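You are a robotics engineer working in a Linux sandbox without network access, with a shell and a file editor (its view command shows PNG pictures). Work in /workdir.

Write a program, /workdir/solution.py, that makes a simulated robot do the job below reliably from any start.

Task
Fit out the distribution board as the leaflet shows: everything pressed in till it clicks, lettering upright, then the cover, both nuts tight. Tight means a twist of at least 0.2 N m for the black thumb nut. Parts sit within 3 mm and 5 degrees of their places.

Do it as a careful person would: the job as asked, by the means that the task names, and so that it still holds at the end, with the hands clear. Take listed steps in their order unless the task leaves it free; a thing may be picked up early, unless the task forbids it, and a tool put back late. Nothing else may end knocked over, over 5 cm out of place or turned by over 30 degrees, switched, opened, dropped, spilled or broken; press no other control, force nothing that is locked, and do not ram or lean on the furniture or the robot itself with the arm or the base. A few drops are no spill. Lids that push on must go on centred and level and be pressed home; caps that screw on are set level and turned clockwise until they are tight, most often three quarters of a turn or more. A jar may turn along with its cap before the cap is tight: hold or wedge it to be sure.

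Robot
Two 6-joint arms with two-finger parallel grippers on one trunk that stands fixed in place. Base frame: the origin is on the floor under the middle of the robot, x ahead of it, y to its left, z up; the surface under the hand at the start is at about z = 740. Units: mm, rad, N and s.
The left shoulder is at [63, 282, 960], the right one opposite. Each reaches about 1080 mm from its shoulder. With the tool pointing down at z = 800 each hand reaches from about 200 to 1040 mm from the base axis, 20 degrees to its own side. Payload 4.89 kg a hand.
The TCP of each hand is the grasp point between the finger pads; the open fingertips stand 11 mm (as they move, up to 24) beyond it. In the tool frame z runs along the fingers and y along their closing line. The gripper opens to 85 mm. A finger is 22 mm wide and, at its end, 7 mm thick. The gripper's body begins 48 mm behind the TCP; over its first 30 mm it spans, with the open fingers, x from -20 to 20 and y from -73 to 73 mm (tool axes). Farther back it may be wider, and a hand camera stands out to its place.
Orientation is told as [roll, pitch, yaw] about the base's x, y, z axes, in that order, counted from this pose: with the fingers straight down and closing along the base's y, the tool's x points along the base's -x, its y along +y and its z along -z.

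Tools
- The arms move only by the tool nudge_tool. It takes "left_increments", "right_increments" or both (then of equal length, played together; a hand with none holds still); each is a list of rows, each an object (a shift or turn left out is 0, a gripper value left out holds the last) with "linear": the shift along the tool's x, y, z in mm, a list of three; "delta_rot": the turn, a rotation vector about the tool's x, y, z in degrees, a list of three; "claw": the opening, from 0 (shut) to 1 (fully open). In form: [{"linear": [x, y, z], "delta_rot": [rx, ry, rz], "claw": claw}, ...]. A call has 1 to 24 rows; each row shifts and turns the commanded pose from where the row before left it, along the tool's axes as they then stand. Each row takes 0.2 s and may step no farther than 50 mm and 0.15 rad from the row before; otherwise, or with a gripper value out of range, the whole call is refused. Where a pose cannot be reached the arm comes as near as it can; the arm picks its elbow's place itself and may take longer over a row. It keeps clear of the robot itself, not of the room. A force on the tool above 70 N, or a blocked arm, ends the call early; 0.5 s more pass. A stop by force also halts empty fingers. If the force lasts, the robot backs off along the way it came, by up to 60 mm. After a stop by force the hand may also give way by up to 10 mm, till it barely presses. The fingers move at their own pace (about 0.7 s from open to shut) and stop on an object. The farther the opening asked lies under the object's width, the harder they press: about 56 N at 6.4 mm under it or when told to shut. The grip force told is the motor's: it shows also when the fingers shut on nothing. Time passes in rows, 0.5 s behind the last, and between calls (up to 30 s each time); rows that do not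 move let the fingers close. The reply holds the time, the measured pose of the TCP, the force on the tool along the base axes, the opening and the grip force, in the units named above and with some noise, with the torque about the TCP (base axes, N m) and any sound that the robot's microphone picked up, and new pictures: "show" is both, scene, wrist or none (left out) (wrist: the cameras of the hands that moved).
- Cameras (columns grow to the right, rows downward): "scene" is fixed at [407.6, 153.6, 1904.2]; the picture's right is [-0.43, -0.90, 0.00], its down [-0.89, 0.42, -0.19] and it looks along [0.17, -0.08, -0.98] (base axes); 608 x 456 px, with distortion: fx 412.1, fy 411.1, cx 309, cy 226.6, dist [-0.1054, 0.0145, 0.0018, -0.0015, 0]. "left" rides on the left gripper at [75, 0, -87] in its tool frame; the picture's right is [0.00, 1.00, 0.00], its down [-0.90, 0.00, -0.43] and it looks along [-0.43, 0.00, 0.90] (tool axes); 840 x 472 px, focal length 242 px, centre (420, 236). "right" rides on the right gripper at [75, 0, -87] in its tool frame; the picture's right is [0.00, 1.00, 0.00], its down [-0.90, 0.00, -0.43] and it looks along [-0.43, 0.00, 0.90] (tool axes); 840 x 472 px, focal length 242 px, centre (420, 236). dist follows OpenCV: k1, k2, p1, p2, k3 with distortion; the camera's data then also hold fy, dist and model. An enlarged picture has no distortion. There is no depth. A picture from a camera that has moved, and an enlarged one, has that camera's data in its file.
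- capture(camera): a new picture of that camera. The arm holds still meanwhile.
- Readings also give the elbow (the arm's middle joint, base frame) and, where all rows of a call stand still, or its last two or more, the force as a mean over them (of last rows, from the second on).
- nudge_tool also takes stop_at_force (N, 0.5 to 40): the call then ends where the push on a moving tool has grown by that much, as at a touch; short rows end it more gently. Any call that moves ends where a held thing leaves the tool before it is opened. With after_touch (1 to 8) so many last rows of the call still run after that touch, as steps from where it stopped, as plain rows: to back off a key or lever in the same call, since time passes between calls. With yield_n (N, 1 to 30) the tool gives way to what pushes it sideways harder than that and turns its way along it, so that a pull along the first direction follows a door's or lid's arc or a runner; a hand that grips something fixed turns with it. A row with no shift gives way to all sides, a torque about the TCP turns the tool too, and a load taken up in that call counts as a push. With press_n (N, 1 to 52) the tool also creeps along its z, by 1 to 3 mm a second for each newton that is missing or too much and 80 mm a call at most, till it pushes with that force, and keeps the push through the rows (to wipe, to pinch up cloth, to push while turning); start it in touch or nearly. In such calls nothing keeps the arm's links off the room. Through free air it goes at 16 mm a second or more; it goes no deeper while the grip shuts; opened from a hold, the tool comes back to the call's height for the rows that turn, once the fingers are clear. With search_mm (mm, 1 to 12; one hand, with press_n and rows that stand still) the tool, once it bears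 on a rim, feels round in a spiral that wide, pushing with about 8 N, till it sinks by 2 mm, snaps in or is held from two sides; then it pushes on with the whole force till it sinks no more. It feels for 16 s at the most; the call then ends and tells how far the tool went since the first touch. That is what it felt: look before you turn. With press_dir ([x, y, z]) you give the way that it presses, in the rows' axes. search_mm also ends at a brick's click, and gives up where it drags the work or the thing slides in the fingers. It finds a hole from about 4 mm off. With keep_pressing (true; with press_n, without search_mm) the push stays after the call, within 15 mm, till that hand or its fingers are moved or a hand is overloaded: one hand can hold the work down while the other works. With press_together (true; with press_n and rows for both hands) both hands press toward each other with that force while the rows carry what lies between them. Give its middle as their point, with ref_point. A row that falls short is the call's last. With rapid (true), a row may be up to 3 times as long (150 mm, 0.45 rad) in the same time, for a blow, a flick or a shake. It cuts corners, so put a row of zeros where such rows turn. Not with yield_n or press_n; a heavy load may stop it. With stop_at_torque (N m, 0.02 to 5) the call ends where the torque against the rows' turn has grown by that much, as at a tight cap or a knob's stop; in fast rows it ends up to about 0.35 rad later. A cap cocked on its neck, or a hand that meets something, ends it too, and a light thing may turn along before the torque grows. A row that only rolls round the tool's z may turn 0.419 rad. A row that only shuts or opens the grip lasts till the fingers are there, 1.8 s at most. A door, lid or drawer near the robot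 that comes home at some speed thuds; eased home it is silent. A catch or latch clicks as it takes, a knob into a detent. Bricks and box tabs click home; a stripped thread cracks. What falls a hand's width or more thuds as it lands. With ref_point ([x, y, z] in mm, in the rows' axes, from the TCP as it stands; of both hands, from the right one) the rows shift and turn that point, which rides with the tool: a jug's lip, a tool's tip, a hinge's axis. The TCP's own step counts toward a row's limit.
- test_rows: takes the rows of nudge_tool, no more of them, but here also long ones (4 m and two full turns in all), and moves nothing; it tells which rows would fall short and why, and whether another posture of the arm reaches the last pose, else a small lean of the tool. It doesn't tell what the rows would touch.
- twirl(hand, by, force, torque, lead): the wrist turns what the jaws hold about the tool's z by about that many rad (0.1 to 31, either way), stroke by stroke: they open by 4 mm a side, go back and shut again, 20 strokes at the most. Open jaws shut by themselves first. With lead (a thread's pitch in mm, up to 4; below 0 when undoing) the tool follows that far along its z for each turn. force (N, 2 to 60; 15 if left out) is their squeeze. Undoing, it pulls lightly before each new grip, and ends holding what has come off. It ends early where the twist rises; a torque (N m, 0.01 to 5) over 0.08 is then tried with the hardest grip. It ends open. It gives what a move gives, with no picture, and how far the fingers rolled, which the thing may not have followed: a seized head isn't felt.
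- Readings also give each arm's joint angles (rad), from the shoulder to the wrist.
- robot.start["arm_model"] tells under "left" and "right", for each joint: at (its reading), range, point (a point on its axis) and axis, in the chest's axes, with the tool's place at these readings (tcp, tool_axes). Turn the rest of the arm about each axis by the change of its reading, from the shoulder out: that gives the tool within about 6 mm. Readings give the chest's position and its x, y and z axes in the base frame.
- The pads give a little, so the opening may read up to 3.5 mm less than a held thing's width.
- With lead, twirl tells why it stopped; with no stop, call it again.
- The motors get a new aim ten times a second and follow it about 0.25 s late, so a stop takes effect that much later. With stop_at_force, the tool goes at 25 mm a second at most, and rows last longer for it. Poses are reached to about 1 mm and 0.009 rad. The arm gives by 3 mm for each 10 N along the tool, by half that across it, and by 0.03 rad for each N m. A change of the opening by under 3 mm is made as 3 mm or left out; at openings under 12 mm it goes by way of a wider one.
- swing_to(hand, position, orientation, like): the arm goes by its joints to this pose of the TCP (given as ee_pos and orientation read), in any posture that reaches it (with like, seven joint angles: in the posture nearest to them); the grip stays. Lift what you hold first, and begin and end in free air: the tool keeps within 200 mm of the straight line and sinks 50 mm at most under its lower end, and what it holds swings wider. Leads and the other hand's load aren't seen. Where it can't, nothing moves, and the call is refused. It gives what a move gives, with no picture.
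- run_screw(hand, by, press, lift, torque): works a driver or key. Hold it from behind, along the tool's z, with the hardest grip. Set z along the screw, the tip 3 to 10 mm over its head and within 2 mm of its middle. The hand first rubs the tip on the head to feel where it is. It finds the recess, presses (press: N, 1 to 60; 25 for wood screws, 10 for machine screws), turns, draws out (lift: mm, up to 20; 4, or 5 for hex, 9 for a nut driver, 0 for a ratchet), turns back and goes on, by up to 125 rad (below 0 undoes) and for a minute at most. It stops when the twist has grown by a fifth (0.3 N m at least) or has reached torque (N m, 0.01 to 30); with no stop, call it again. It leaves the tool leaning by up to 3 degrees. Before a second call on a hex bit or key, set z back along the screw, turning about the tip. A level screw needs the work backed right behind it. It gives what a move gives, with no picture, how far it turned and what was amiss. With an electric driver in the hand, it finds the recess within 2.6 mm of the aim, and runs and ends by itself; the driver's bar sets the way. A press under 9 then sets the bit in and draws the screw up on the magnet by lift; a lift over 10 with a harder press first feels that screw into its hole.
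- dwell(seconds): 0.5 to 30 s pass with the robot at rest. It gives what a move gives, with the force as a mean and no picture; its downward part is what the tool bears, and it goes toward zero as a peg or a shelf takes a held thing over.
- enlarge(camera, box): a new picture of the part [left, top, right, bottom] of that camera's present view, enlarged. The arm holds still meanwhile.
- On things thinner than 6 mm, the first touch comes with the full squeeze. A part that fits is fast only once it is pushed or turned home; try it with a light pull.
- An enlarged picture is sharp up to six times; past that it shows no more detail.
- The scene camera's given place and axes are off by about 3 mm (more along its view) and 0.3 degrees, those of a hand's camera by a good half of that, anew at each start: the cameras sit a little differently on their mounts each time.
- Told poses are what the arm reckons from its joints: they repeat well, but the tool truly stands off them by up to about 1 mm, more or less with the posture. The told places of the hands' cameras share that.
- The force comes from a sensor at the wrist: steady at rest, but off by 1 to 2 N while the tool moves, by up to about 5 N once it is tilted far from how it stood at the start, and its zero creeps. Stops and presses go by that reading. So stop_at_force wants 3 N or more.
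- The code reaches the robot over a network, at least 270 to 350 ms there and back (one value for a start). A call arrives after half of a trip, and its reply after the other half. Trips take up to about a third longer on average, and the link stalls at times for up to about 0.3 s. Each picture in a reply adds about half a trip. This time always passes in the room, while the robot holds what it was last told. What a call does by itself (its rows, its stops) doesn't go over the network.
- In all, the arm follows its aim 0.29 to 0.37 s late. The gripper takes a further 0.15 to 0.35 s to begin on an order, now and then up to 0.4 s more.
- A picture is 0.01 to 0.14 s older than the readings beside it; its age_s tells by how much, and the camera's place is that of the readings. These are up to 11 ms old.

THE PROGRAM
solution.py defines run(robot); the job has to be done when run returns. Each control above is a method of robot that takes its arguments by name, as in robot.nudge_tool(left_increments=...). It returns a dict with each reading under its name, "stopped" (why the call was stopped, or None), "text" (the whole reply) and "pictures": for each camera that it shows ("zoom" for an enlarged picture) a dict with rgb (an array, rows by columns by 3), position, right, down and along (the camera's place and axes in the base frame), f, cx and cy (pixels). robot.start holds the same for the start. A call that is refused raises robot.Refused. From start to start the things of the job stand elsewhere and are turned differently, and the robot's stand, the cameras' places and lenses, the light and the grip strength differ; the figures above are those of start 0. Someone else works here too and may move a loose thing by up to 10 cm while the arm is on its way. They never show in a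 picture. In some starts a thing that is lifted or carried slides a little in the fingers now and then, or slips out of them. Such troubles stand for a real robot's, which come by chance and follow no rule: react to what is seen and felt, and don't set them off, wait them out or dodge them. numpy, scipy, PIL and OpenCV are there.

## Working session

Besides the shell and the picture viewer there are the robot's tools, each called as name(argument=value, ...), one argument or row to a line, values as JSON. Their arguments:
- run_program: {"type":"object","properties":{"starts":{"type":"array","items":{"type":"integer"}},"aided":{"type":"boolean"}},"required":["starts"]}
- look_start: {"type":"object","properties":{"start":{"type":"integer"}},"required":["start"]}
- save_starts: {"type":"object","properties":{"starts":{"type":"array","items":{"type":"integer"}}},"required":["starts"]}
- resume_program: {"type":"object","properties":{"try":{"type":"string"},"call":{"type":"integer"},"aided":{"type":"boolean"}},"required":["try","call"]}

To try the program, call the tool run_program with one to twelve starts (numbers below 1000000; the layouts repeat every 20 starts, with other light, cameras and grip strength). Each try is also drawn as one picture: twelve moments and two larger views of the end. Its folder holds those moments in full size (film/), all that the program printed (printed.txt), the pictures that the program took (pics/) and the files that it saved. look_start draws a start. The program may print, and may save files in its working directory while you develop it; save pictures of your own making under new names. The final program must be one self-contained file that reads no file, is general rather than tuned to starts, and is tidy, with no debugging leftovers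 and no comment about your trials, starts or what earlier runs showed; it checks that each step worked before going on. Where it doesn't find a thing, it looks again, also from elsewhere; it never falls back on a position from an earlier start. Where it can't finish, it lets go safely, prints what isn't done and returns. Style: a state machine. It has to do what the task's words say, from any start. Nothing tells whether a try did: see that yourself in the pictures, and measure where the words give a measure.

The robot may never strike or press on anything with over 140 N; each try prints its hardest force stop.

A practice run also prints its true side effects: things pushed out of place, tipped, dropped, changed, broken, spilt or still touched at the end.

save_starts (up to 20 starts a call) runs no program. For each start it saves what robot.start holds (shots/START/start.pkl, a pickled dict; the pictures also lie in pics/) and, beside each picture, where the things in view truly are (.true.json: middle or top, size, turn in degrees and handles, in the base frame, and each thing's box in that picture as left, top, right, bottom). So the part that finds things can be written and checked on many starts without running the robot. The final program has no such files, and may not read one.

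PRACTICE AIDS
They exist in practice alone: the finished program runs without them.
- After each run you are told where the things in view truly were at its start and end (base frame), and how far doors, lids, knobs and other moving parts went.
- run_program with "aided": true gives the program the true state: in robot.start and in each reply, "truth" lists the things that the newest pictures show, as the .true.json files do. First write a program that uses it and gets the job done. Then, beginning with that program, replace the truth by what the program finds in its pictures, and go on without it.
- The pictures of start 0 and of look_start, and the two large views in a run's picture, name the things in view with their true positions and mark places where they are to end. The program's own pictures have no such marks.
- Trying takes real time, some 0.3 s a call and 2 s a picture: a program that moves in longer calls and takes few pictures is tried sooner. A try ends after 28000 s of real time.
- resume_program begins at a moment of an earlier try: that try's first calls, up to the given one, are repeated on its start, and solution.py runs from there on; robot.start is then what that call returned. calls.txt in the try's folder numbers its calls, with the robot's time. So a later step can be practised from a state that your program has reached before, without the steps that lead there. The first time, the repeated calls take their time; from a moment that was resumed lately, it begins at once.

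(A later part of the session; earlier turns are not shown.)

run_program(
  starts=[3,4,5,6,7,8,9,10,11,12,13,14],
)

```text
start 3: the program ran to its end; ended at 1535 s after 624 calls; force stops 0; side effects: none; picture: runs/011_start3/film.png
truly, at the start (base frame, mm): board cover middle [521.0, -333.0, 773.0], turned 155.0 degrees; neutral bar middle [648.0, 438.0, 748.0], turned 137.0 degrees; earth bar middle [714.0, 324.0, 748.0], turned -67.0 degrees; main switch middle [806.0, 253.0, 758.0], turned 166.0 degrees; surge base middle [526.0, 427.0, 749.0], turned 48.0 degrees; surge cartridge middle [349.0, 106.0, 749.0], turned 2.0 degrees; earth leakage trip middle [802.0, 373.0, 758.0], turned -54.0 degrees; green breaker middle [495.0, 276.0, 777.0], turned -98.0 degrees; red breaker middle [636.0, 207.0, 777.0], turned -56.0 degrees; blue breaker middle [511.0, 328.0, 777.0], turned -83.0 degrees; yellow breaker middle [451.0, 130.0, 777.0], turned -91.0 degrees; comb busbar middle [727.0, -363.0, 750.0], turned 73.0 degrees; black thumb nut middle [698.0, -223.0, 748.0], turned -165.0 degrees; black thumb nut middle [859.0, -376.0, 748.0], turned -175.0 degrees; board leaflet middle [854.0, -33.0, 873.0], turned -87.0 degrees
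truly, at the end (base frame, mm): board cover middle [606.0, -39.0, 801.0], turned -90.0 degrees; neutral bar middle [673.0, 5.0, 766.0], turned 90.0 degrees; earth bar middle [673.0, -85.0, 766.0], turned 90.0 degrees; main switch middle [605.0, 23.0, 791.0], turned -90.0 degrees; surge base middle [605.0, -4.0, 777.0], turned -90.0 degrees; surge cartridge middle [605.0, -4.0, 799.0], turned -90.0 degrees; earth leakage trip middle [605.0, -31.0, 791.0], turned -90.0 degrees; green breaker middle [605.0, -58.0, 791.0], turned -90.0 degrees; red breaker middle [605.0, -76.0, 791.0], turned -90.0 degrees; blue breaker middle [605.0, -94.0, 791.0], turned -90.0 degrees; yellow breaker middle [605.0, -112.0, 791.0], turned -90.0 degrees; comb busbar middle [562.0, -76.0, 800.0], turned -90.0 degrees; black thumb nut middle [539.0, 57.0, 823.0], turned 137.0 degrees; black thumb nut middle [539.0, -137.0, 823.0], turned 35.0 degrees; grey clamp middle [465.0, 730.0, 750.0], turned 0.0 degrees; grey clamp middle [527.0, 730.0, 750.0], turned 0.0 degrees
The board is fitted out.

start 4: the program did not end by itself; ended at 36 s after 22 calls; force stops 0; side effects: none; picture: runs/011_start4/film.png
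truly, at the start (base frame, mm): board cover middle [679.0, -338.0, 773.0], turned -170.0 degrees; neutral bar middle [788.0, 117.0, 748.0], turned -89.0 degrees; earth bar middle [526.0, 107.0, 748.0], turned -67.0 degrees; main switch middle [713.0, 346.0, 758.0], turned -82.0 degrees; surge base middle [860.0, 334.0, 749.0], turned 90.0 degrees; surge cartridge middle [889.0, 226.0, 749.0], turned -164.0 degrees; earth leakage trip middle [716.0, 155.0, 758.0], turned 108.0 degrees; green breaker middle [693.0, 216.0, 777.0], turned -87.0 degrees; red breaker middle [616.0, 111.0, 777.0], turned -82.0 degrees; blue breaker middle [597.0, 294.0, 777.0], turned -92.0 degrees; yellow breaker middle [635.0, 155.0, 777.0], turned -90.0 degrees; comb busbar middle [841.0, -512.0, 750.0], turned 150.0 degrees; black thumb nut middle [907.0, -402.0, 748.0], turned -89.0 degrees; black thumb nut middle [833.0, -123.0, 748.0], turned -3.0 degrees
truly, at the end (base frame, mm): board cover middle [679.0, -338.0, 773.0], turned -170.0 degrees; neutral bar middle [788.0, 117.0, 748.0], turned -89.0 degrees; earth bar middle [526.0, 107.0, 748.0], turned -67.0 degrees; main switch middle [713.0, 346.0, 758.0], turned -82.0 degrees; surge base middle [860.0, 334.0, 749.0], turned 90.0 degrees; surge cartridge middle [889.0, 226.0, 749.0], turned -164.0 degrees; earth leakage trip middle [716.0, 155.0, 758.0], turned 108.0 degrees; green breaker middle [693.0, 216.0, 777.0], turned -87.0 degrees; red breaker middle [616.0, 111.0, 777.0], turned -82.0 degrees; blue breaker middle [597.0, 294.0, 777.0], turned -92.0 degrees; yellow breaker middle [635.0, 155.0, 777.0], turned -90.0 degrees; comb busbar middle [841.0, -512.0, 750.0], turned 150.0 degrees; black thumb nut middle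 [907.0, -402.0, 748.0], turned -89.0 degrees; black thumb nut middle [833.0, -123.0, 748.0], turned -3.0 degrees; clear shroud middle [425.0, 680.0, 752.0], turned -90.0 degrees; grey clamp middle [565.0, 680.0, 750.0], turned 0.0 degrees

start 5: the program ran to its end; ended at 1700 s after 862 calls; force stops 0; side effects: none; picture: runs/011_start5/film.png
truly, at the start (base frame, mm): board cover middle [644.0, -363.0, 773.0], turned -125.0 degrees; neutral bar middle [810.0, 345.0, 748.0], turned -152.0 degrees; earth bar middle [757.0, 139.0, 748.0], turned 165.0 degrees; main switch middle [754.0, 226.0, 758.0], turned 12.0 degrees; surge base middle [680.0, 359.0, 749.0], turned -178.0 degrees; surge cartridge middle [483.0, 216.0, 749.0], turned 157.0 degrees; earth leakage trip middle [1025.0, 253.0, 758.0], turned 146.0 degrees; green breaker middle [651.0, 253.0, 777.0], turned -84.0 degrees; red breaker middle [538.0, 115.0, 777.0], turned -96.0 degrees; blue breaker middle [557.0, 325.0, 777.0], turned -101.0 degrees; yellow breaker middle [643.0, 200.0, 777.0], turned -65.0 degrees; comb busbar middle [880.0, -501.0, 750.0], turned 23.0 degrees; black thumb nut middle [531.0, -34.0, 748.0], turned 80.0 degrees; black thumb nut middle [846.0, 17.0, 748.0], turned -88.0 degrees
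truly, at the end (base frame, mm): board cover middle [705.0, -40.0, 801.0], turned -90.0 degrees; neutral bar middle [773.0, 5.0, 766.0], turned -90.0 degrees; earth bar middle [773.0, -85.0, 766.0], turned 90.0 degrees; main switch middle [705.0, 23.0, 791.0], turned -90.0 degrees; surge base middle [705.0, -4.0, 777.0], turned -90.0 degrees; surge cartridge middle [705.0, -5.0, 799.0], turned -90.0 degrees; earth leakage trip middle [705.0, -31.0, 791.0], turned -90.0 degrees; green breaker middle [705.0, -58.0, 791.0], turned -90.0 degrees; red breaker middle [705.0, -76.0, 791.0], turned -90.0 degrees; blue breaker middle [705.0, -94.0, 791.0], turned -90.0 degrees; yellow breaker middle [705.0, -112.0, 791.0], turned -90.0 degrees; comb busbar middle [662.0, -76.0, 800.0], turned -90.0 degrees; black thumb nut middle [485.0, -122.0, 748.0], turned -117.0 degrees; black thumb nut middle [625.0, 63.0, 828.0], turned 91.0 degrees; clear shroud middle [425.0, 730.0, 752.0], turned -90.0 degrees; grey clamp middle [565.0, 730.0, 750.0], turned 0.0 degrees
Not done, because the thumb nut could not be fitted. Still to fit: thumb nut, thumb nut.

start 6: the program ran to its end; ended at 1618 s after 638 calls; force stops 0; side effects: none; picture: runs/011_start6/film.png
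truly, at the start (base frame, mm): board cover middle [416.0, -359.0, 773.0], turned 170.0 degrees; neutral bar middle [873.0, 234.0, 748.0], turned 41.0 degrees; earth bar middle [685.0, 175.0, 748.0], turned 116.0 degrees; main switch middle [814.0, 333.0, 758.0], turned -170.0 degrees; surge base middle [375.0, 356.0, 749.0], turned -54.0 degrees; surge cartridge middle [719.0, 352.0, 749.0], turned -83.0 degrees; earth leakage trip middle [743.0, -42.0, 777.0], turned -6.0 degrees; green breaker middle [500.0, 253.0, 777.0], turned -67.0 degrees; red breaker middle [546.0, 154.0, 777.0], turned -78.0 degrees; blue breaker middle [630.0, 353.0, 777.0], turned -110.0 degrees; yellow breaker middle [535.0, 205.0, 777.0], turned -90.0 degrees; comb busbar middle [754.0, -507.0, 750.0], turned 75.0 degrees; black thumb nut middle [436.0, -123.0, 748.0], turned 68.0 degrees; black thumb nut middle [725.0, -266.0, 748.0], turned -87.0 degrees
truly, at the end (base frame, mm): board cover middle [605.0, -40.0, 801.0], turned -90.0 degrees; neutral bar middle [673.0, 5.0, 766.0], turned 90.0 degrees; earth bar middle [673.0, -85.0, 766.0], turned -90.0 degrees; main switch middle [605.0, 23.0, 791.0], turned -90.0 degrees; surge base middle [605.0, -4.0, 777.0], turned -90.0 degrees; surge cartridge middle [605.0, -4.0, 799.0], turned -90.0 degrees; earth leakage trip middle [605.0, -31.0, 791.0], turned -90.0 degrees; green breaker middle [605.0, -58.0, 791.0], turned -90.0 degrees; red breaker middle [605.0, -76.0, 791.0], turned -90.0 degrees; blue breaker middle [605.0, -94.0, 791.0], turned -90.0 degrees; yellow breaker middle [605.0, -112.0, 791.0], turned -90.0 degrees; comb busbar middle [562.0, -76.0, 800.0], turned -90.0 degrees; black thumb nut middle [539.0,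 57.0, 823.0], turned 67.0 degrees; black thumb nut middle [539.0, -137.0, 823.0], turned -74.0 degrees; grey clamp middle [465.0, 730.0, 750.0], turned 0.0 degrees; grey clamp middle [527.0, 730.0, 750.0], turned 0.0 degrees
The board is fitted out.

start 7: the program ran to its end; ended at 1696 s after 650 calls; force stops 0; side effects: none; picture: runs/011_start7/film.png
truly, at the start (base frame, mm): board cover middle [554.0, -461.0, 773.0], turned -21.0 degrees; neutral bar middle [738.0, 169.0, 748.0], turned -50.0 degrees; earth bar middle [697.0, 323.0, 748.0], turned -127.0 degrees; main switch middle [877.0, 215.0, 758.0], turned 135.0 degrees; surge base middle [435.0, 392.0, 749.0], turned 131.0 degrees; surge cartridge middle [520.0, 300.0, 749.0], turned 110.0 degrees; earth leakage trip middle [739.0, -93.0, 777.0], turned -175.0 degrees; green breaker middle [436.0, 85.0, 777.0], turned -81.0 degrees; red breaker middle [625.0, 103.0, 777.0], turned -83.0 degrees; blue breaker middle [405.0, 235.0, 777.0], turned -74.0 degrees; yellow breaker middle [458.0, 171.0, 777.0], turned -101.0 degrees; comb busbar middle [844.0, -457.0, 750.0], turned -137.0 degrees; black thumb nut middle [423.0, -54.0, 748.0], turned 147.0 degrees; black thumb nut middle [753.0, -434.0, 748.0], turned -121.0 degrees
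truly, at the end (base frame, mm): board cover middle [604.0, -90.0, 801.0], turned -90.0 degrees; neutral bar middle [673.0, -45.0, 766.0], turned -90.0 degrees; earth bar middle [673.0, -135.0, 766.0], turned -90.0 degrees; main switch middle [605.0, -27.0, 791.0], turned -90.0 degrees; surge base middle [605.0, -54.0, 777.0], turned -90.0 degrees; surge cartridge middle [605.0, -55.0, 799.0], turned -90.0 degrees; earth leakage trip middle [605.0, -81.0, 791.0], turned -90.0 degrees; green breaker middle [605.0, -108.0, 791.0], turned -90.0 degrees; red breaker middle [605.0, -126.0, 791.0], turned -90.0 degrees; blue breaker middle [605.0, -144.0, 791.0], turned -90.0 degrees; yellow breaker middle [605.0, -162.0, 791.0], turned -90.0 degrees; comb busbar middle [562.0, -126.0, 800.0], turned -90.0 degrees; black thumb nut middle [539.0, 7.0, 823.0], turned 122.0 degrees; black thumb nut middle [539.0, -187.0, 823.0], turned -97.0 degrees; grey clamp middle [465.0, 680.0, 750.0], turned 0.0 degrees; grey clamp middle [527.0, 680.0, 750.0], turned 0.0 degrees
The board is fitted out.

start 8: the program ran to its end; ended at 1514 s after 620 calls; force stops 0; side effects: none; picture: runs/011_start8/film.png
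truly, at the start (base frame, mm): board cover middle [591.0, -299.0, 773.0], turned 33.0 degrees; neutral bar middle [806.0, 363.0, 748.0], turned -31.0 degrees; earth bar middle [712.0, 380.0, 748.0], turned 176.0 degrees; main switch middle [702.0, 247.0, 758.0], turned 54.0 degrees; surge base middle [429.0, 48.0, 749.0], turned 161.0 degrees; surge cartridge middle [602.0, 301.0, 749.0], turned 19.0 degrees; earth leakage trip middle [648.0, 486.0, 758.0], turned -137.0 degrees; green breaker middle [514.0, 303.0, 777.0], turned -92.0 degrees; red breaker middle [531.0, 200.0, 777.0], turned -86.0 degrees; blue breaker middle [474.0, 357.0, 777.0], turned -108.0 degrees; yellow breaker middle [499.0, 254.0, 777.0], turned -107.0 degrees; comb busbar middle [835.0, -348.0, 750.0], turned 68.0 degrees; black thumb nut middle [751.0, -44.0, 748.0], turned 64.0 degrees; black thumb nut middle [779.0, -233.0, 748.0], turned 87.0 degrees
truly, at the end (base frame, mm): board cover middle [604.0, 10.0, 801.0], turned -90.0 degrees; neutral bar middle [673.0, 55.0, 766.0], turned -90.0 degrees; earth bar middle [673.0, -35.0, 766.0], turned -90.0 degrees; main switch middle [605.0, 73.0, 791.0], turned -90.0 degrees; surge base middle [605.0, 46.0, 777.0], turned -90.0 degrees; surge cartridge middle [605.0, 46.0, 799.0], turned -90.0 degrees; earth leakage trip middle [605.0, 19.0, 791.0], turned -90.0 degrees; green breaker middle [605.0, -8.0, 791.0], turned -90.0 degrees; red breaker middle [605.0, -26.0, 791.0], turned -90.0 degrees; blue breaker middle [605.0, -44.0, 791.0], turned -90.0 degrees; yellow breaker middle [605.0, -62.0, 791.0], turned -90.0 degrees; comb busbar middle [562.0, -26.0, 800.0], turned -90.0 degrees; black thumb nut middle [539.0, 107.0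, 823.0], turned 84.0 degrees; black thumb nut middle [539.0, -87.0, 823.0], turned 56.0 degrees; grey clamp middle [465.0, 780.0, 750.0], turned 0.0 degrees; grey clamp middle [527.0, 780.0, 750.0], turned 0.0 degrees
The board is fitted out.

start 9: the program ran to its end; ended at 1790 s after 799 calls; force stops 0; side effects: none; picture: runs/011_start9/film.png
truly, at the start (base frame, mm): board cover middle [615.0, -382.0, 773.0], turned 83.0 degrees; neutral bar middle [648.0, 477.0, 748.0], turned 53.0 degrees; earth bar middle [772.0, 166.0, 748.0], turned -74.0 degrees; main switch middle [827.0, 397.0, 758.0], turned -17.0 degrees; surge base middle [520.0, 123.0, 749.0], turned 158.0 degrees; surge cartridge middle [900.0, 237.0, 749.0], turned -41.0 degrees; earth leakage trip middle [424.0, 86.0, 758.0], turned 142.0 degrees; green breaker middle [621.0, 258.0, 777.0], turned -102.0 degrees; red breaker middle [648.0, 149.0, 777.0], turned -86.0 degrees; blue breaker middle [658.0, 315.0, 777.0], turned -100.0 degrees; yellow breaker middle [663.0, 213.0, 777.0], turned -92.0 degrees; comb busbar middle [974.0, -416.0, 750.0], turned -21.0 degrees; black thumb nut middle [518.0, -1.0, 748.0], turned 82.0 degrees; black thumb nut middle [841.0, -281.0, 748.0], turned 75.0 degrees; board leaflet middle [971.0, -78.0, 873.0], turned -90.0 degrees
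truly, at the end (base frame, mm): 
Not done, because the thumb nut could not be fitted. Still to fit: thumb nut.

start 10: the program ran to its end; ended at 1503 s after 603 calls; force stops 0; side effects: none; picture: runs/011_start10/film.png
truly, at the start (base frame, mm): board cover middle [621.0, -375.0, 773.0], turned 32.0 degrees; neutral bar middle [730.0, 316.0, 748.0], turned -113.0 degrees; earth bar middle [621.0, 302.0, 748.0], turned -64.0 degrees; main switch middle [846.0, 69.0, 777.0], turned -177.0 degrees; surge base middle [493.0, 385.0, 749.0], turned -1.0 degrees; surge cartridge middle [827.0, 310.0, 749.0], turned -107.0 degrees; earth leakage trip middle [729.0, 465.0, 758.0], turned -67.0 degrees; green breaker middle [518.0, 151.0, 777.0], turned -91.0 degrees; red breaker middle [517.0, 65.0, 777.0], turned -64.0 degrees; blue breaker middle [761.0, 223.0, 777.0], turned -68.0 degrees; yellow breaker middle [651.0, 139.0, 777.0], turned -79.0 degrees; comb busbar middle [813.0, -430.0, 750.0], turned 80.0 degrees; black thumb nut middle [829.0, -279.0, 748.0], turned -87.0 degrees; black thumb nut middle [894.0, -372.0, 748.0], turned -155.0 degrees
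truly, at the end (base frame, mm): board cover middle [705.0, -40.0, 801.0], turned -90.0 degrees; neutral bar middle [773.0, 5.0, 766.0], turned 90.0 degrees; earth bar middle [773.0, -85.0, 766.0], turned -90.0 degrees; main switch middle [705.0, 23.0, 791.0], turned -90.0 degrees; surge base middle [705.0, -4.0, 777.0], turned -90.0 degrees; surge cartridge middle [705.0, -5.0, 799.0], turned -90.0 degrees; earth leakage trip middle [705.0, -31.0, 791.0], turned -90.0 degrees; green breaker middle [705.0, -58.0, 791.0], turned -90.0 degrees; red breaker middle [705.0, -76.0, 791.0], turned -90.0 degrees; blue breaker middle [705.0, -94.0, 791.0], turned -90.0 degrees; yellow breaker middle [705.0, -112.0, 791.0], turned -90.0 degrees; comb busbar middle [662.0, -76.0, 800.0], turned -90.0 degrees; black thumb nut middle [639.0, 57.0, 823.0], turned -59.0 degrees; black thumb nut middle [639.0, -137.0, 823.0], turned 35.0 degrees; clear shroud middle [425.0, 730.0, 752.0], turned -90.0 degrees; grey clamp middle [565.0, 730.0, 750.0], turned 0.0 degrees
The board is fitted out.

start 11: the program ran to its end; ended at 1494 s after 623 calls; force stops 0; side effects: none; picture: runs/011_start11/film.png
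truly, at the start (base frame, mm): board cover middle [569.0, -395.0, 773.0], turned -161.0 degrees; neutral bar middle [977.0, 329.0, 748.0], turned 162.0 degrees; earth bar middle [755.0, 270.0, 748.0], turned 111.0 degrees; main switch middle [747.0, 170.0, 777.0], turned -113.0 degrees; surge base middle [481.0, 254.0, 749.0], turned -142.0 degrees; surge cartridge middle [838.0, 280.0, 749.0], turned -67.0 degrees; earth leakage trip middle [701.0, 408.0, 758.0], turned 149.0 degrees; green breaker middle [602.0, 262.0, 777.0], turned -78.0 degrees; red breaker middle [593.0, 147.0, 777.0], turned -110.0 degrees; blue breaker middle [669.0, 309.0, 777.0], turned -91.0 degrees; yellow breaker middle [602.0, 201.0, 777.0], turned -92.0 degrees; comb busbar middle [774.0, -408.0, 750.0], turned 151.0 degrees; black thumb nut middle [822.0, -270.0, 748.0], turned 46.0 degrees; black thumb nut middle [529.0, -202.0, 748.0], turned 116.0 degrees; grey clamp middle [627.0, 730.0, 750.0], turned 0.0 degrees; grey clamp middle [565.0, 730.0, 750.0], turned 0.0 degrees
truly, at the end (base frame, mm): board cover middle [705.0, -40.0, 801.0], turned -90.0 degrees; neutral bar middle [773.0, 5.0, 766.0], turned 90.0 degrees; earth bar middle [773.0, -85.0, 766.0], turned -90.0 degrees; main switch middle [705.0, 23.0, 791.0], turned -90.0 degrees; surge base middle [705.0, -4.0, 777.0], turned -90.0 degrees; surge cartridge middle [705.0, -5.0, 799.0], turned -90.0 degrees; earth leakage trip middle [705.0, -31.0, 791.0], turned -90.0 degrees; green breaker middle [705.0, -58.0, 791.0], turned -90.0 degrees; red breaker middle [705.0, -76.0, 791.0], turned -90.0 degrees; blue breaker middle [705.0, -94.0, 791.0], turned -90.0 degrees; yellow breaker middle [705.0, -112.0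, 791.0], turned -90.0 degrees; black thumb nut middle [639.0, -137.0, 823.0], turned 9.0 degrees; black thumb nut middle [639.0, 57.0, 823.0], turned 126.0 degrees; clear shroud middle [425.0, 730.0, 752.0], turned -90.0 degrees; grey clamp middle [565.0, 730.0, 750.0], turned 0.0 degrees; grey clamp middle [627.0, 730.0, 750.0], turned 0.0 degrees
The board is fitted out.

start 12: the program ran to its end; ended at 1619 s after 677 calls; force stops 0; side effects: none; picture: runs/011_start12/film.png
truly, at the start (base frame, mm): board cover middle [467.0, -355.0, 773.0], turned 139.0 degrees; neutral bar middle [395.0, 240.0, 748.0], turned 98.0 degrees; earth bar middle [806.0, 292.0, 748.0], turned 137.0 degrees; main switch middle [669.0, 226.0, 758.0], turned 38.0 degrees; surge base middle [718.0, 448.0, 749.0], turned -68.0 degrees; surge cartridge middle [687.0, 364.0, 749.0], turned 29.0 degrees; earth leakage trip middle [927.0, 360.0, 758.0], turned -4.0 degrees; green breaker middle [476.0, 182.0, 777.0], turned -91.0 degrees; red breaker middle [575.0, 185.0, 777.0], turned -80.0 degrees; blue breaker middle [589.0, 356.0, 777.0], turned -61.0 degrees; yellow breaker middle [492.0, 240.0, 777.0], turned -99.0 degrees; comb busbar middle [731.0, -234.0, 750.0], turned -84.0 degrees; black thumb nut middle [433.0, -86.0, 748.0], turned -18.0 degrees; black thumb nut middle [907.0, -288.0, 748.0], turned 61.0 degrees
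truly, at the end (base frame, mm): board cover middle [655.0, 10.0, 801.0], turned -90.0 degrees; neutral bar middle [723.0, 55.0, 766.0], turned 90.0 degrees; earth bar middle [723.0, -35.0, 766.0], turned -90.0 degrees; main switch middle [655.0, 73.0, 791.0], turned -90.0 degrees; surge base middle [655.0, 46.0, 777.0], turned -90.0 degrees; surge cartridge middle [655.0, 46.0, 799.0], turned -90.0 degrees; earth leakage trip middle [655.0, 19.0, 791.0], turned -90.0 degrees; green breaker middle [655.0, -8.0, 791.0], turned -90.0 degrees; red breaker middle [655.0, -26.0, 791.0], turned -90.0 degrees; blue breaker middle [655.0, -44.0, 791.0], turned -90.0 degrees; yellow breaker middle [655.0, -62.0, 791.0], turned -90.0 degrees; comb busbar middle [612.0, -26.0, 800.0], turned -90.0 degrees; black thumb nut middle [589.0, 107.0, 823.0], turned -30.0 degrees; black thumb nut middle [589.0, -87.0, 823.0], turned 72.0 degrees; grey clamp middle [515.0, 780.0, 750.0], turned 0.0 degrees; clear shroud middle [375.0, 780.0, 752.0], turned -90.0 degrees
The board is fitted out.

start 13: the program ran to its end; ended at 1651 s after 666 calls; force stops 0; side effects: none; picture: runs/011_start13/film.png
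truly, at the start (base frame, mm): board cover middle [469.0, -358.0, 773.0], turned -148.0 degrees; neutral bar middle [902.0, 238.0, 748.0], turned 87.0 degrees; earth bar middle [750.0, 80.0, 748.0], turned 75.0 degrees; main switch middle [708.0, 440.0, 758.0], turned -18.0 degrees; surge base middle [515.0, 430.0, 749.0], turned 168.0 degrees; surge cartridge middle [681.0, 142.0, 749.0], turned -124.0 degrees; earth leakage trip middle [697.0, 254.0, 758.0], turned -31.0 degrees; green breaker middle [451.0, 268.0, 777.0], turned -70.0 degrees; red breaker middle [440.0, 136.0, 777.0], turned -109.0 degrees; blue breaker middle [485.0, 330.0, 777.0], turned -89.0 degrees; yellow breaker middle [564.0, 199.0, 777.0], turned -69.0 degrees; comb busbar middle [670.0, -391.0, 750.0], turned 110.0 degrees; black thumb nut middle [850.0, -464.0, 748.0], turned 105.0 degrees; black thumb nut middle [695.0, -259.0, 748.0], turned -146.0 degrees; board leaflet middle [879.0, -40.0, 873.0], turned -90.0 degrees
truly, at the end (base frame, mm): board cover middle [605.0, -40.0, 801.0], turned -90.0 degrees; neutral bar middle [673.0, 5.0, 766.0], turned -90.0 degrees; earth bar middle [673.0, -85.0, 766.0], turned -90.0 degrees; main switch middle [605.0, 23.0, 791.0], turned -90.0 degrees; surge base middle [605.0, -4.0, 777.0], turned -90.0 degrees; surge cartridge middle [605.0, -4.0, 799.0], turned -90.0 degrees; earth leakage trip middle [605.0, -31.0, 791.0], turned -90.0 degrees; green breaker middle [605.0, -58.0, 791.0], turned -90.0 degrees; red breaker middle [605.0, -76.0, 791.0], turned -90.0 degrees; blue breaker middle [605.0, -94.0, 791.0], turned -90.0 degrees; yellow breaker middle [605.0, -112.0, 791.0], turned -90.0 degrees; comb busbar middle [562.0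, -76.0, 800.0], turned -90.0 degrees; black thumb nut middle [539.0, -137.0, 823.0], turned 113.0 degrees; black thumb nut middle [539.0, 57.0, 823.0], turned -121.0 degrees; grey clamp middle [465.0, 730.0, 750.0], turned 0.0 degrees; grey clamp middle [527.0, 730.0, 750.0], turned 0.0 degrees
The board is fitted out.

start 14: the program did not end by itself; ended at 36 s after 22 calls; force stops 0; side effects: none; picture: runs/011_start14/film.png
truly, at the start (base frame, mm): board cover middle [580.0, -337.0, 773.0], turned -109.0 degrees; neutral bar middle [786.0, 458.0, 748.0], turned -66.0 degrees; earth bar middle [1025.0, 282.0, 748.0], turned 105.0 degrees; main switch middle [859.0, 217.0, 758.0], turned 68.0 degrees; surge base middle [641.0, 412.0, 749.0], turned -12.0 degrees; surge cartridge middle [887.0, 455.0, 749.0], turned -25.0 degrees; earth leakage trip middle [873.0, 334.0, 758.0], turned -58.0 degrees; green breaker middle [564.0, 309.0, 777.0], turned -56.0 degrees; red breaker middle [644.0, 192.0, 777.0], turned -110.0 degrees; blue breaker middle [753.0, 316.0, 777.0], turned -106.0 degrees; yellow breaker middle [697.0, 249.0, 777.0], turned -84.0 degrees; comb busbar middle [918.0, -296.0, 750.0], turned -32.0 degrees; black thumb nut middle [886.0, -76.0, 748.0], turned 168.0 degrees; black thumb nut middle [874.0, -177.0, 748.0], turned -163.0 degrees
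truly, at the end (base frame, mm): board cover middle [580.0, -337.0, 773.0], turned -109.0 degrees; neutral bar middle [786.0, 458.0, 748.0], turned -66.0 degrees; earth bar middle [1025.0, 282.0, 748.0], turned 105.0 degrees; main switch middle [859.0, 217.0, 758.0], turned 68.0 degrees; surge base middle [641.0, 412.0, 749.0], turned -12.0 degrees; surge cartridge middle [887.0, 455.0, 749.0], turned -25.0 degrees; earth leakage trip middle [873.0, 334.0, 758.0], turned -58.0 degrees; green breaker middle [564.0, 309.0, 777.0], turned -56.0 degrees; red breaker middle [644.0, 192.0, 777.0], turned -110.0 degrees; blue breaker middle [753.0, 316.0, 777.0], turned -106.0 degrees; yellow breaker middle [697.0, 249.0, 777.0], turned -84.0 degrees; comb busbar middle [918.0, -296.0, 750.0], turned -32.0 degrees; black thumb nut middle [886.0, -76.0, 748.0], turned 168.0 degrees; black thumb nut middle [874.0, -177.0, 748.0], turned -163.0 degrees; clear shroud middle [475.0, 780.0, 752.0], turned -90.0 degrees
```

```bash
cd /workdir; python3 dev/sum.py 011
```

```text
011_start3 t=1530 real=1430 The board is fitted out. 
      surge cartridge: iagdiagdagbnp*v 
      thumb nut: agbnsvagbnsvF
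011_start4 t=0 real=0 NO END 
011_start5 t=1696 real=1593 Not done, because the thumb nut could not be fitted. Still to fit: thumb nut, thumb nut. 
      earth leakage trip: agda SEEK@346 agdagbnp*v 
      thumb nut: agdagdagdagdagdagda SEEK@722 agdagbnsva SEEK@778 agbn OUT@806 n OUT@810 n OUT@814  ASIDE@815 dagbn OUT@843 n OUT@847 n OUT@851  ASIDE@852 dF
011_start6 t=1613 real=1528 The board is fitted out. 
      neutral bar: ag <Blocked:grasp> BACK@32  SEEK@34 agdagdagbnp*v 
      thumb nut: a SEEK@572 agbnsvagbnsvF
011_start7 t=1691 real=1682 The board is fitted out. 
      thumb nut: agbnsvagdagda SEEK@613 agbnsvF
011_start8 t=1510 real=1465 The board is fitted out. 
      thumb nut: agbnsvagbnsvF
011_start9 t=1782 real=1636 Not done, because the thumb nut could not be fitted. Still to fit: thumb nut. 
      thumb nut: agbnsvagbnsva SEEK@638 a SEEK@644 agbnsvag <Dropped:grasp/go> DROP@688  SEEK@689 SvSvag <Blocked:grasp> BACK@749  SEEK@750 SvSvF
011_start10 t=1498 real=1409 The board is fitted out. 
      thumb nut: agbnsvagbnsvF
011_start11 t=1489 real=1380 The board is fitted out. 
      earth leakage trip: ag <Blocked:grasp> BACK@298  SEEK@299 agdagbnp*v 
      thumb nut: agbnsvagbnsvF
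011_start12 t=1614 real=1506 The board is fitted out. 
      main switch: ag <Blocked:grasp/creep> BACK@204  SEEK@205 agdagbnp*v 
      earth leakage trip: agdag <Dropped:grasp/go> DROP@361  SEEK@362 agdagbnp*v 
      thumb nut: agbnsvagbnsvF
011_start13 t=1647 real=1543 The board is fitted out. 
      neutral bar: ag <Blocked:grasp> BACK@35  SEEK@36 agda SEEK@67 agdagbnp*v 
      thumb nut: agbnsvagbnsvF
011_start14 t=0 real=0 NO END 
```

```bash
cd /workdir; ls; ls src dev runs; wc -l src/*; cat dev/build.sh
```

```text
__pycache__
data
dev
pics
runs
shots
solution.py
src
start0
dev:
a.txt
b.txt
build.sh
bundle.py
c.txt
dbg.py
devlib.py
grip.py
hooks.py
label.py
meas1.py
meas2.py
meas3.py
meas4.py
meas5.py
meas6.py
meas7.py
mont.py
p1.py
p2.py
p3.py
p4.py
p5.py
probe_lib.py
resume.py
rv.py
stats.py
sum.py
t.py
tfind.py
tplan.py
tri.py

runs:
002_start0
003_start0
004_start0
005_start0
006_start0
006_start1
006_start2
006_start3
006_start4
006_start5
006_start6
006_start7
006_start8
006_start9
007_start10
007_start11
007_start12
007_start13
007_start14
007_start15
007_start16
007_start17
007_start18
007_start19
008_start0
009_start0
010_start0
010_start1
010_start2
011_start10
011_start11
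011_start12
011_start13
011_start14
011_start3
011_start4
011_start5
011_start6
011_start7
011_start8
011_start9

src:
10_geometry.py
20_shapes.py
25_parts.py
30_view.py
35_find.py
40_arm.py
45_room.py
50_plan.py
55_leaflet.py
60_job.py
  107 src/10_geometry.py
  146 src/20_shapes.py
  180 src/25_parts.py
  181 src/30_view.py
  274 src/35_find.py
  249 src/40_arm.py
   63 src/45_room.py
  266 src/50_plan.py
   48 src/55_leaflet.py
  476 src/60_job.py
 1990 total
#!/bin/bash
# usage: build.sh upto [extra files]
cd /workdir; up=$1; shift
: > solution.py
for f in src/[0-9]*.py; do n=$(basename $f | cut -c1-2); [ $n -le $up ] && cat $f >> solution.py; done
for f in "$@"; do cat $f >> solution.py; done
python3 -m py_compile solution.py && wc -l solution.py
```

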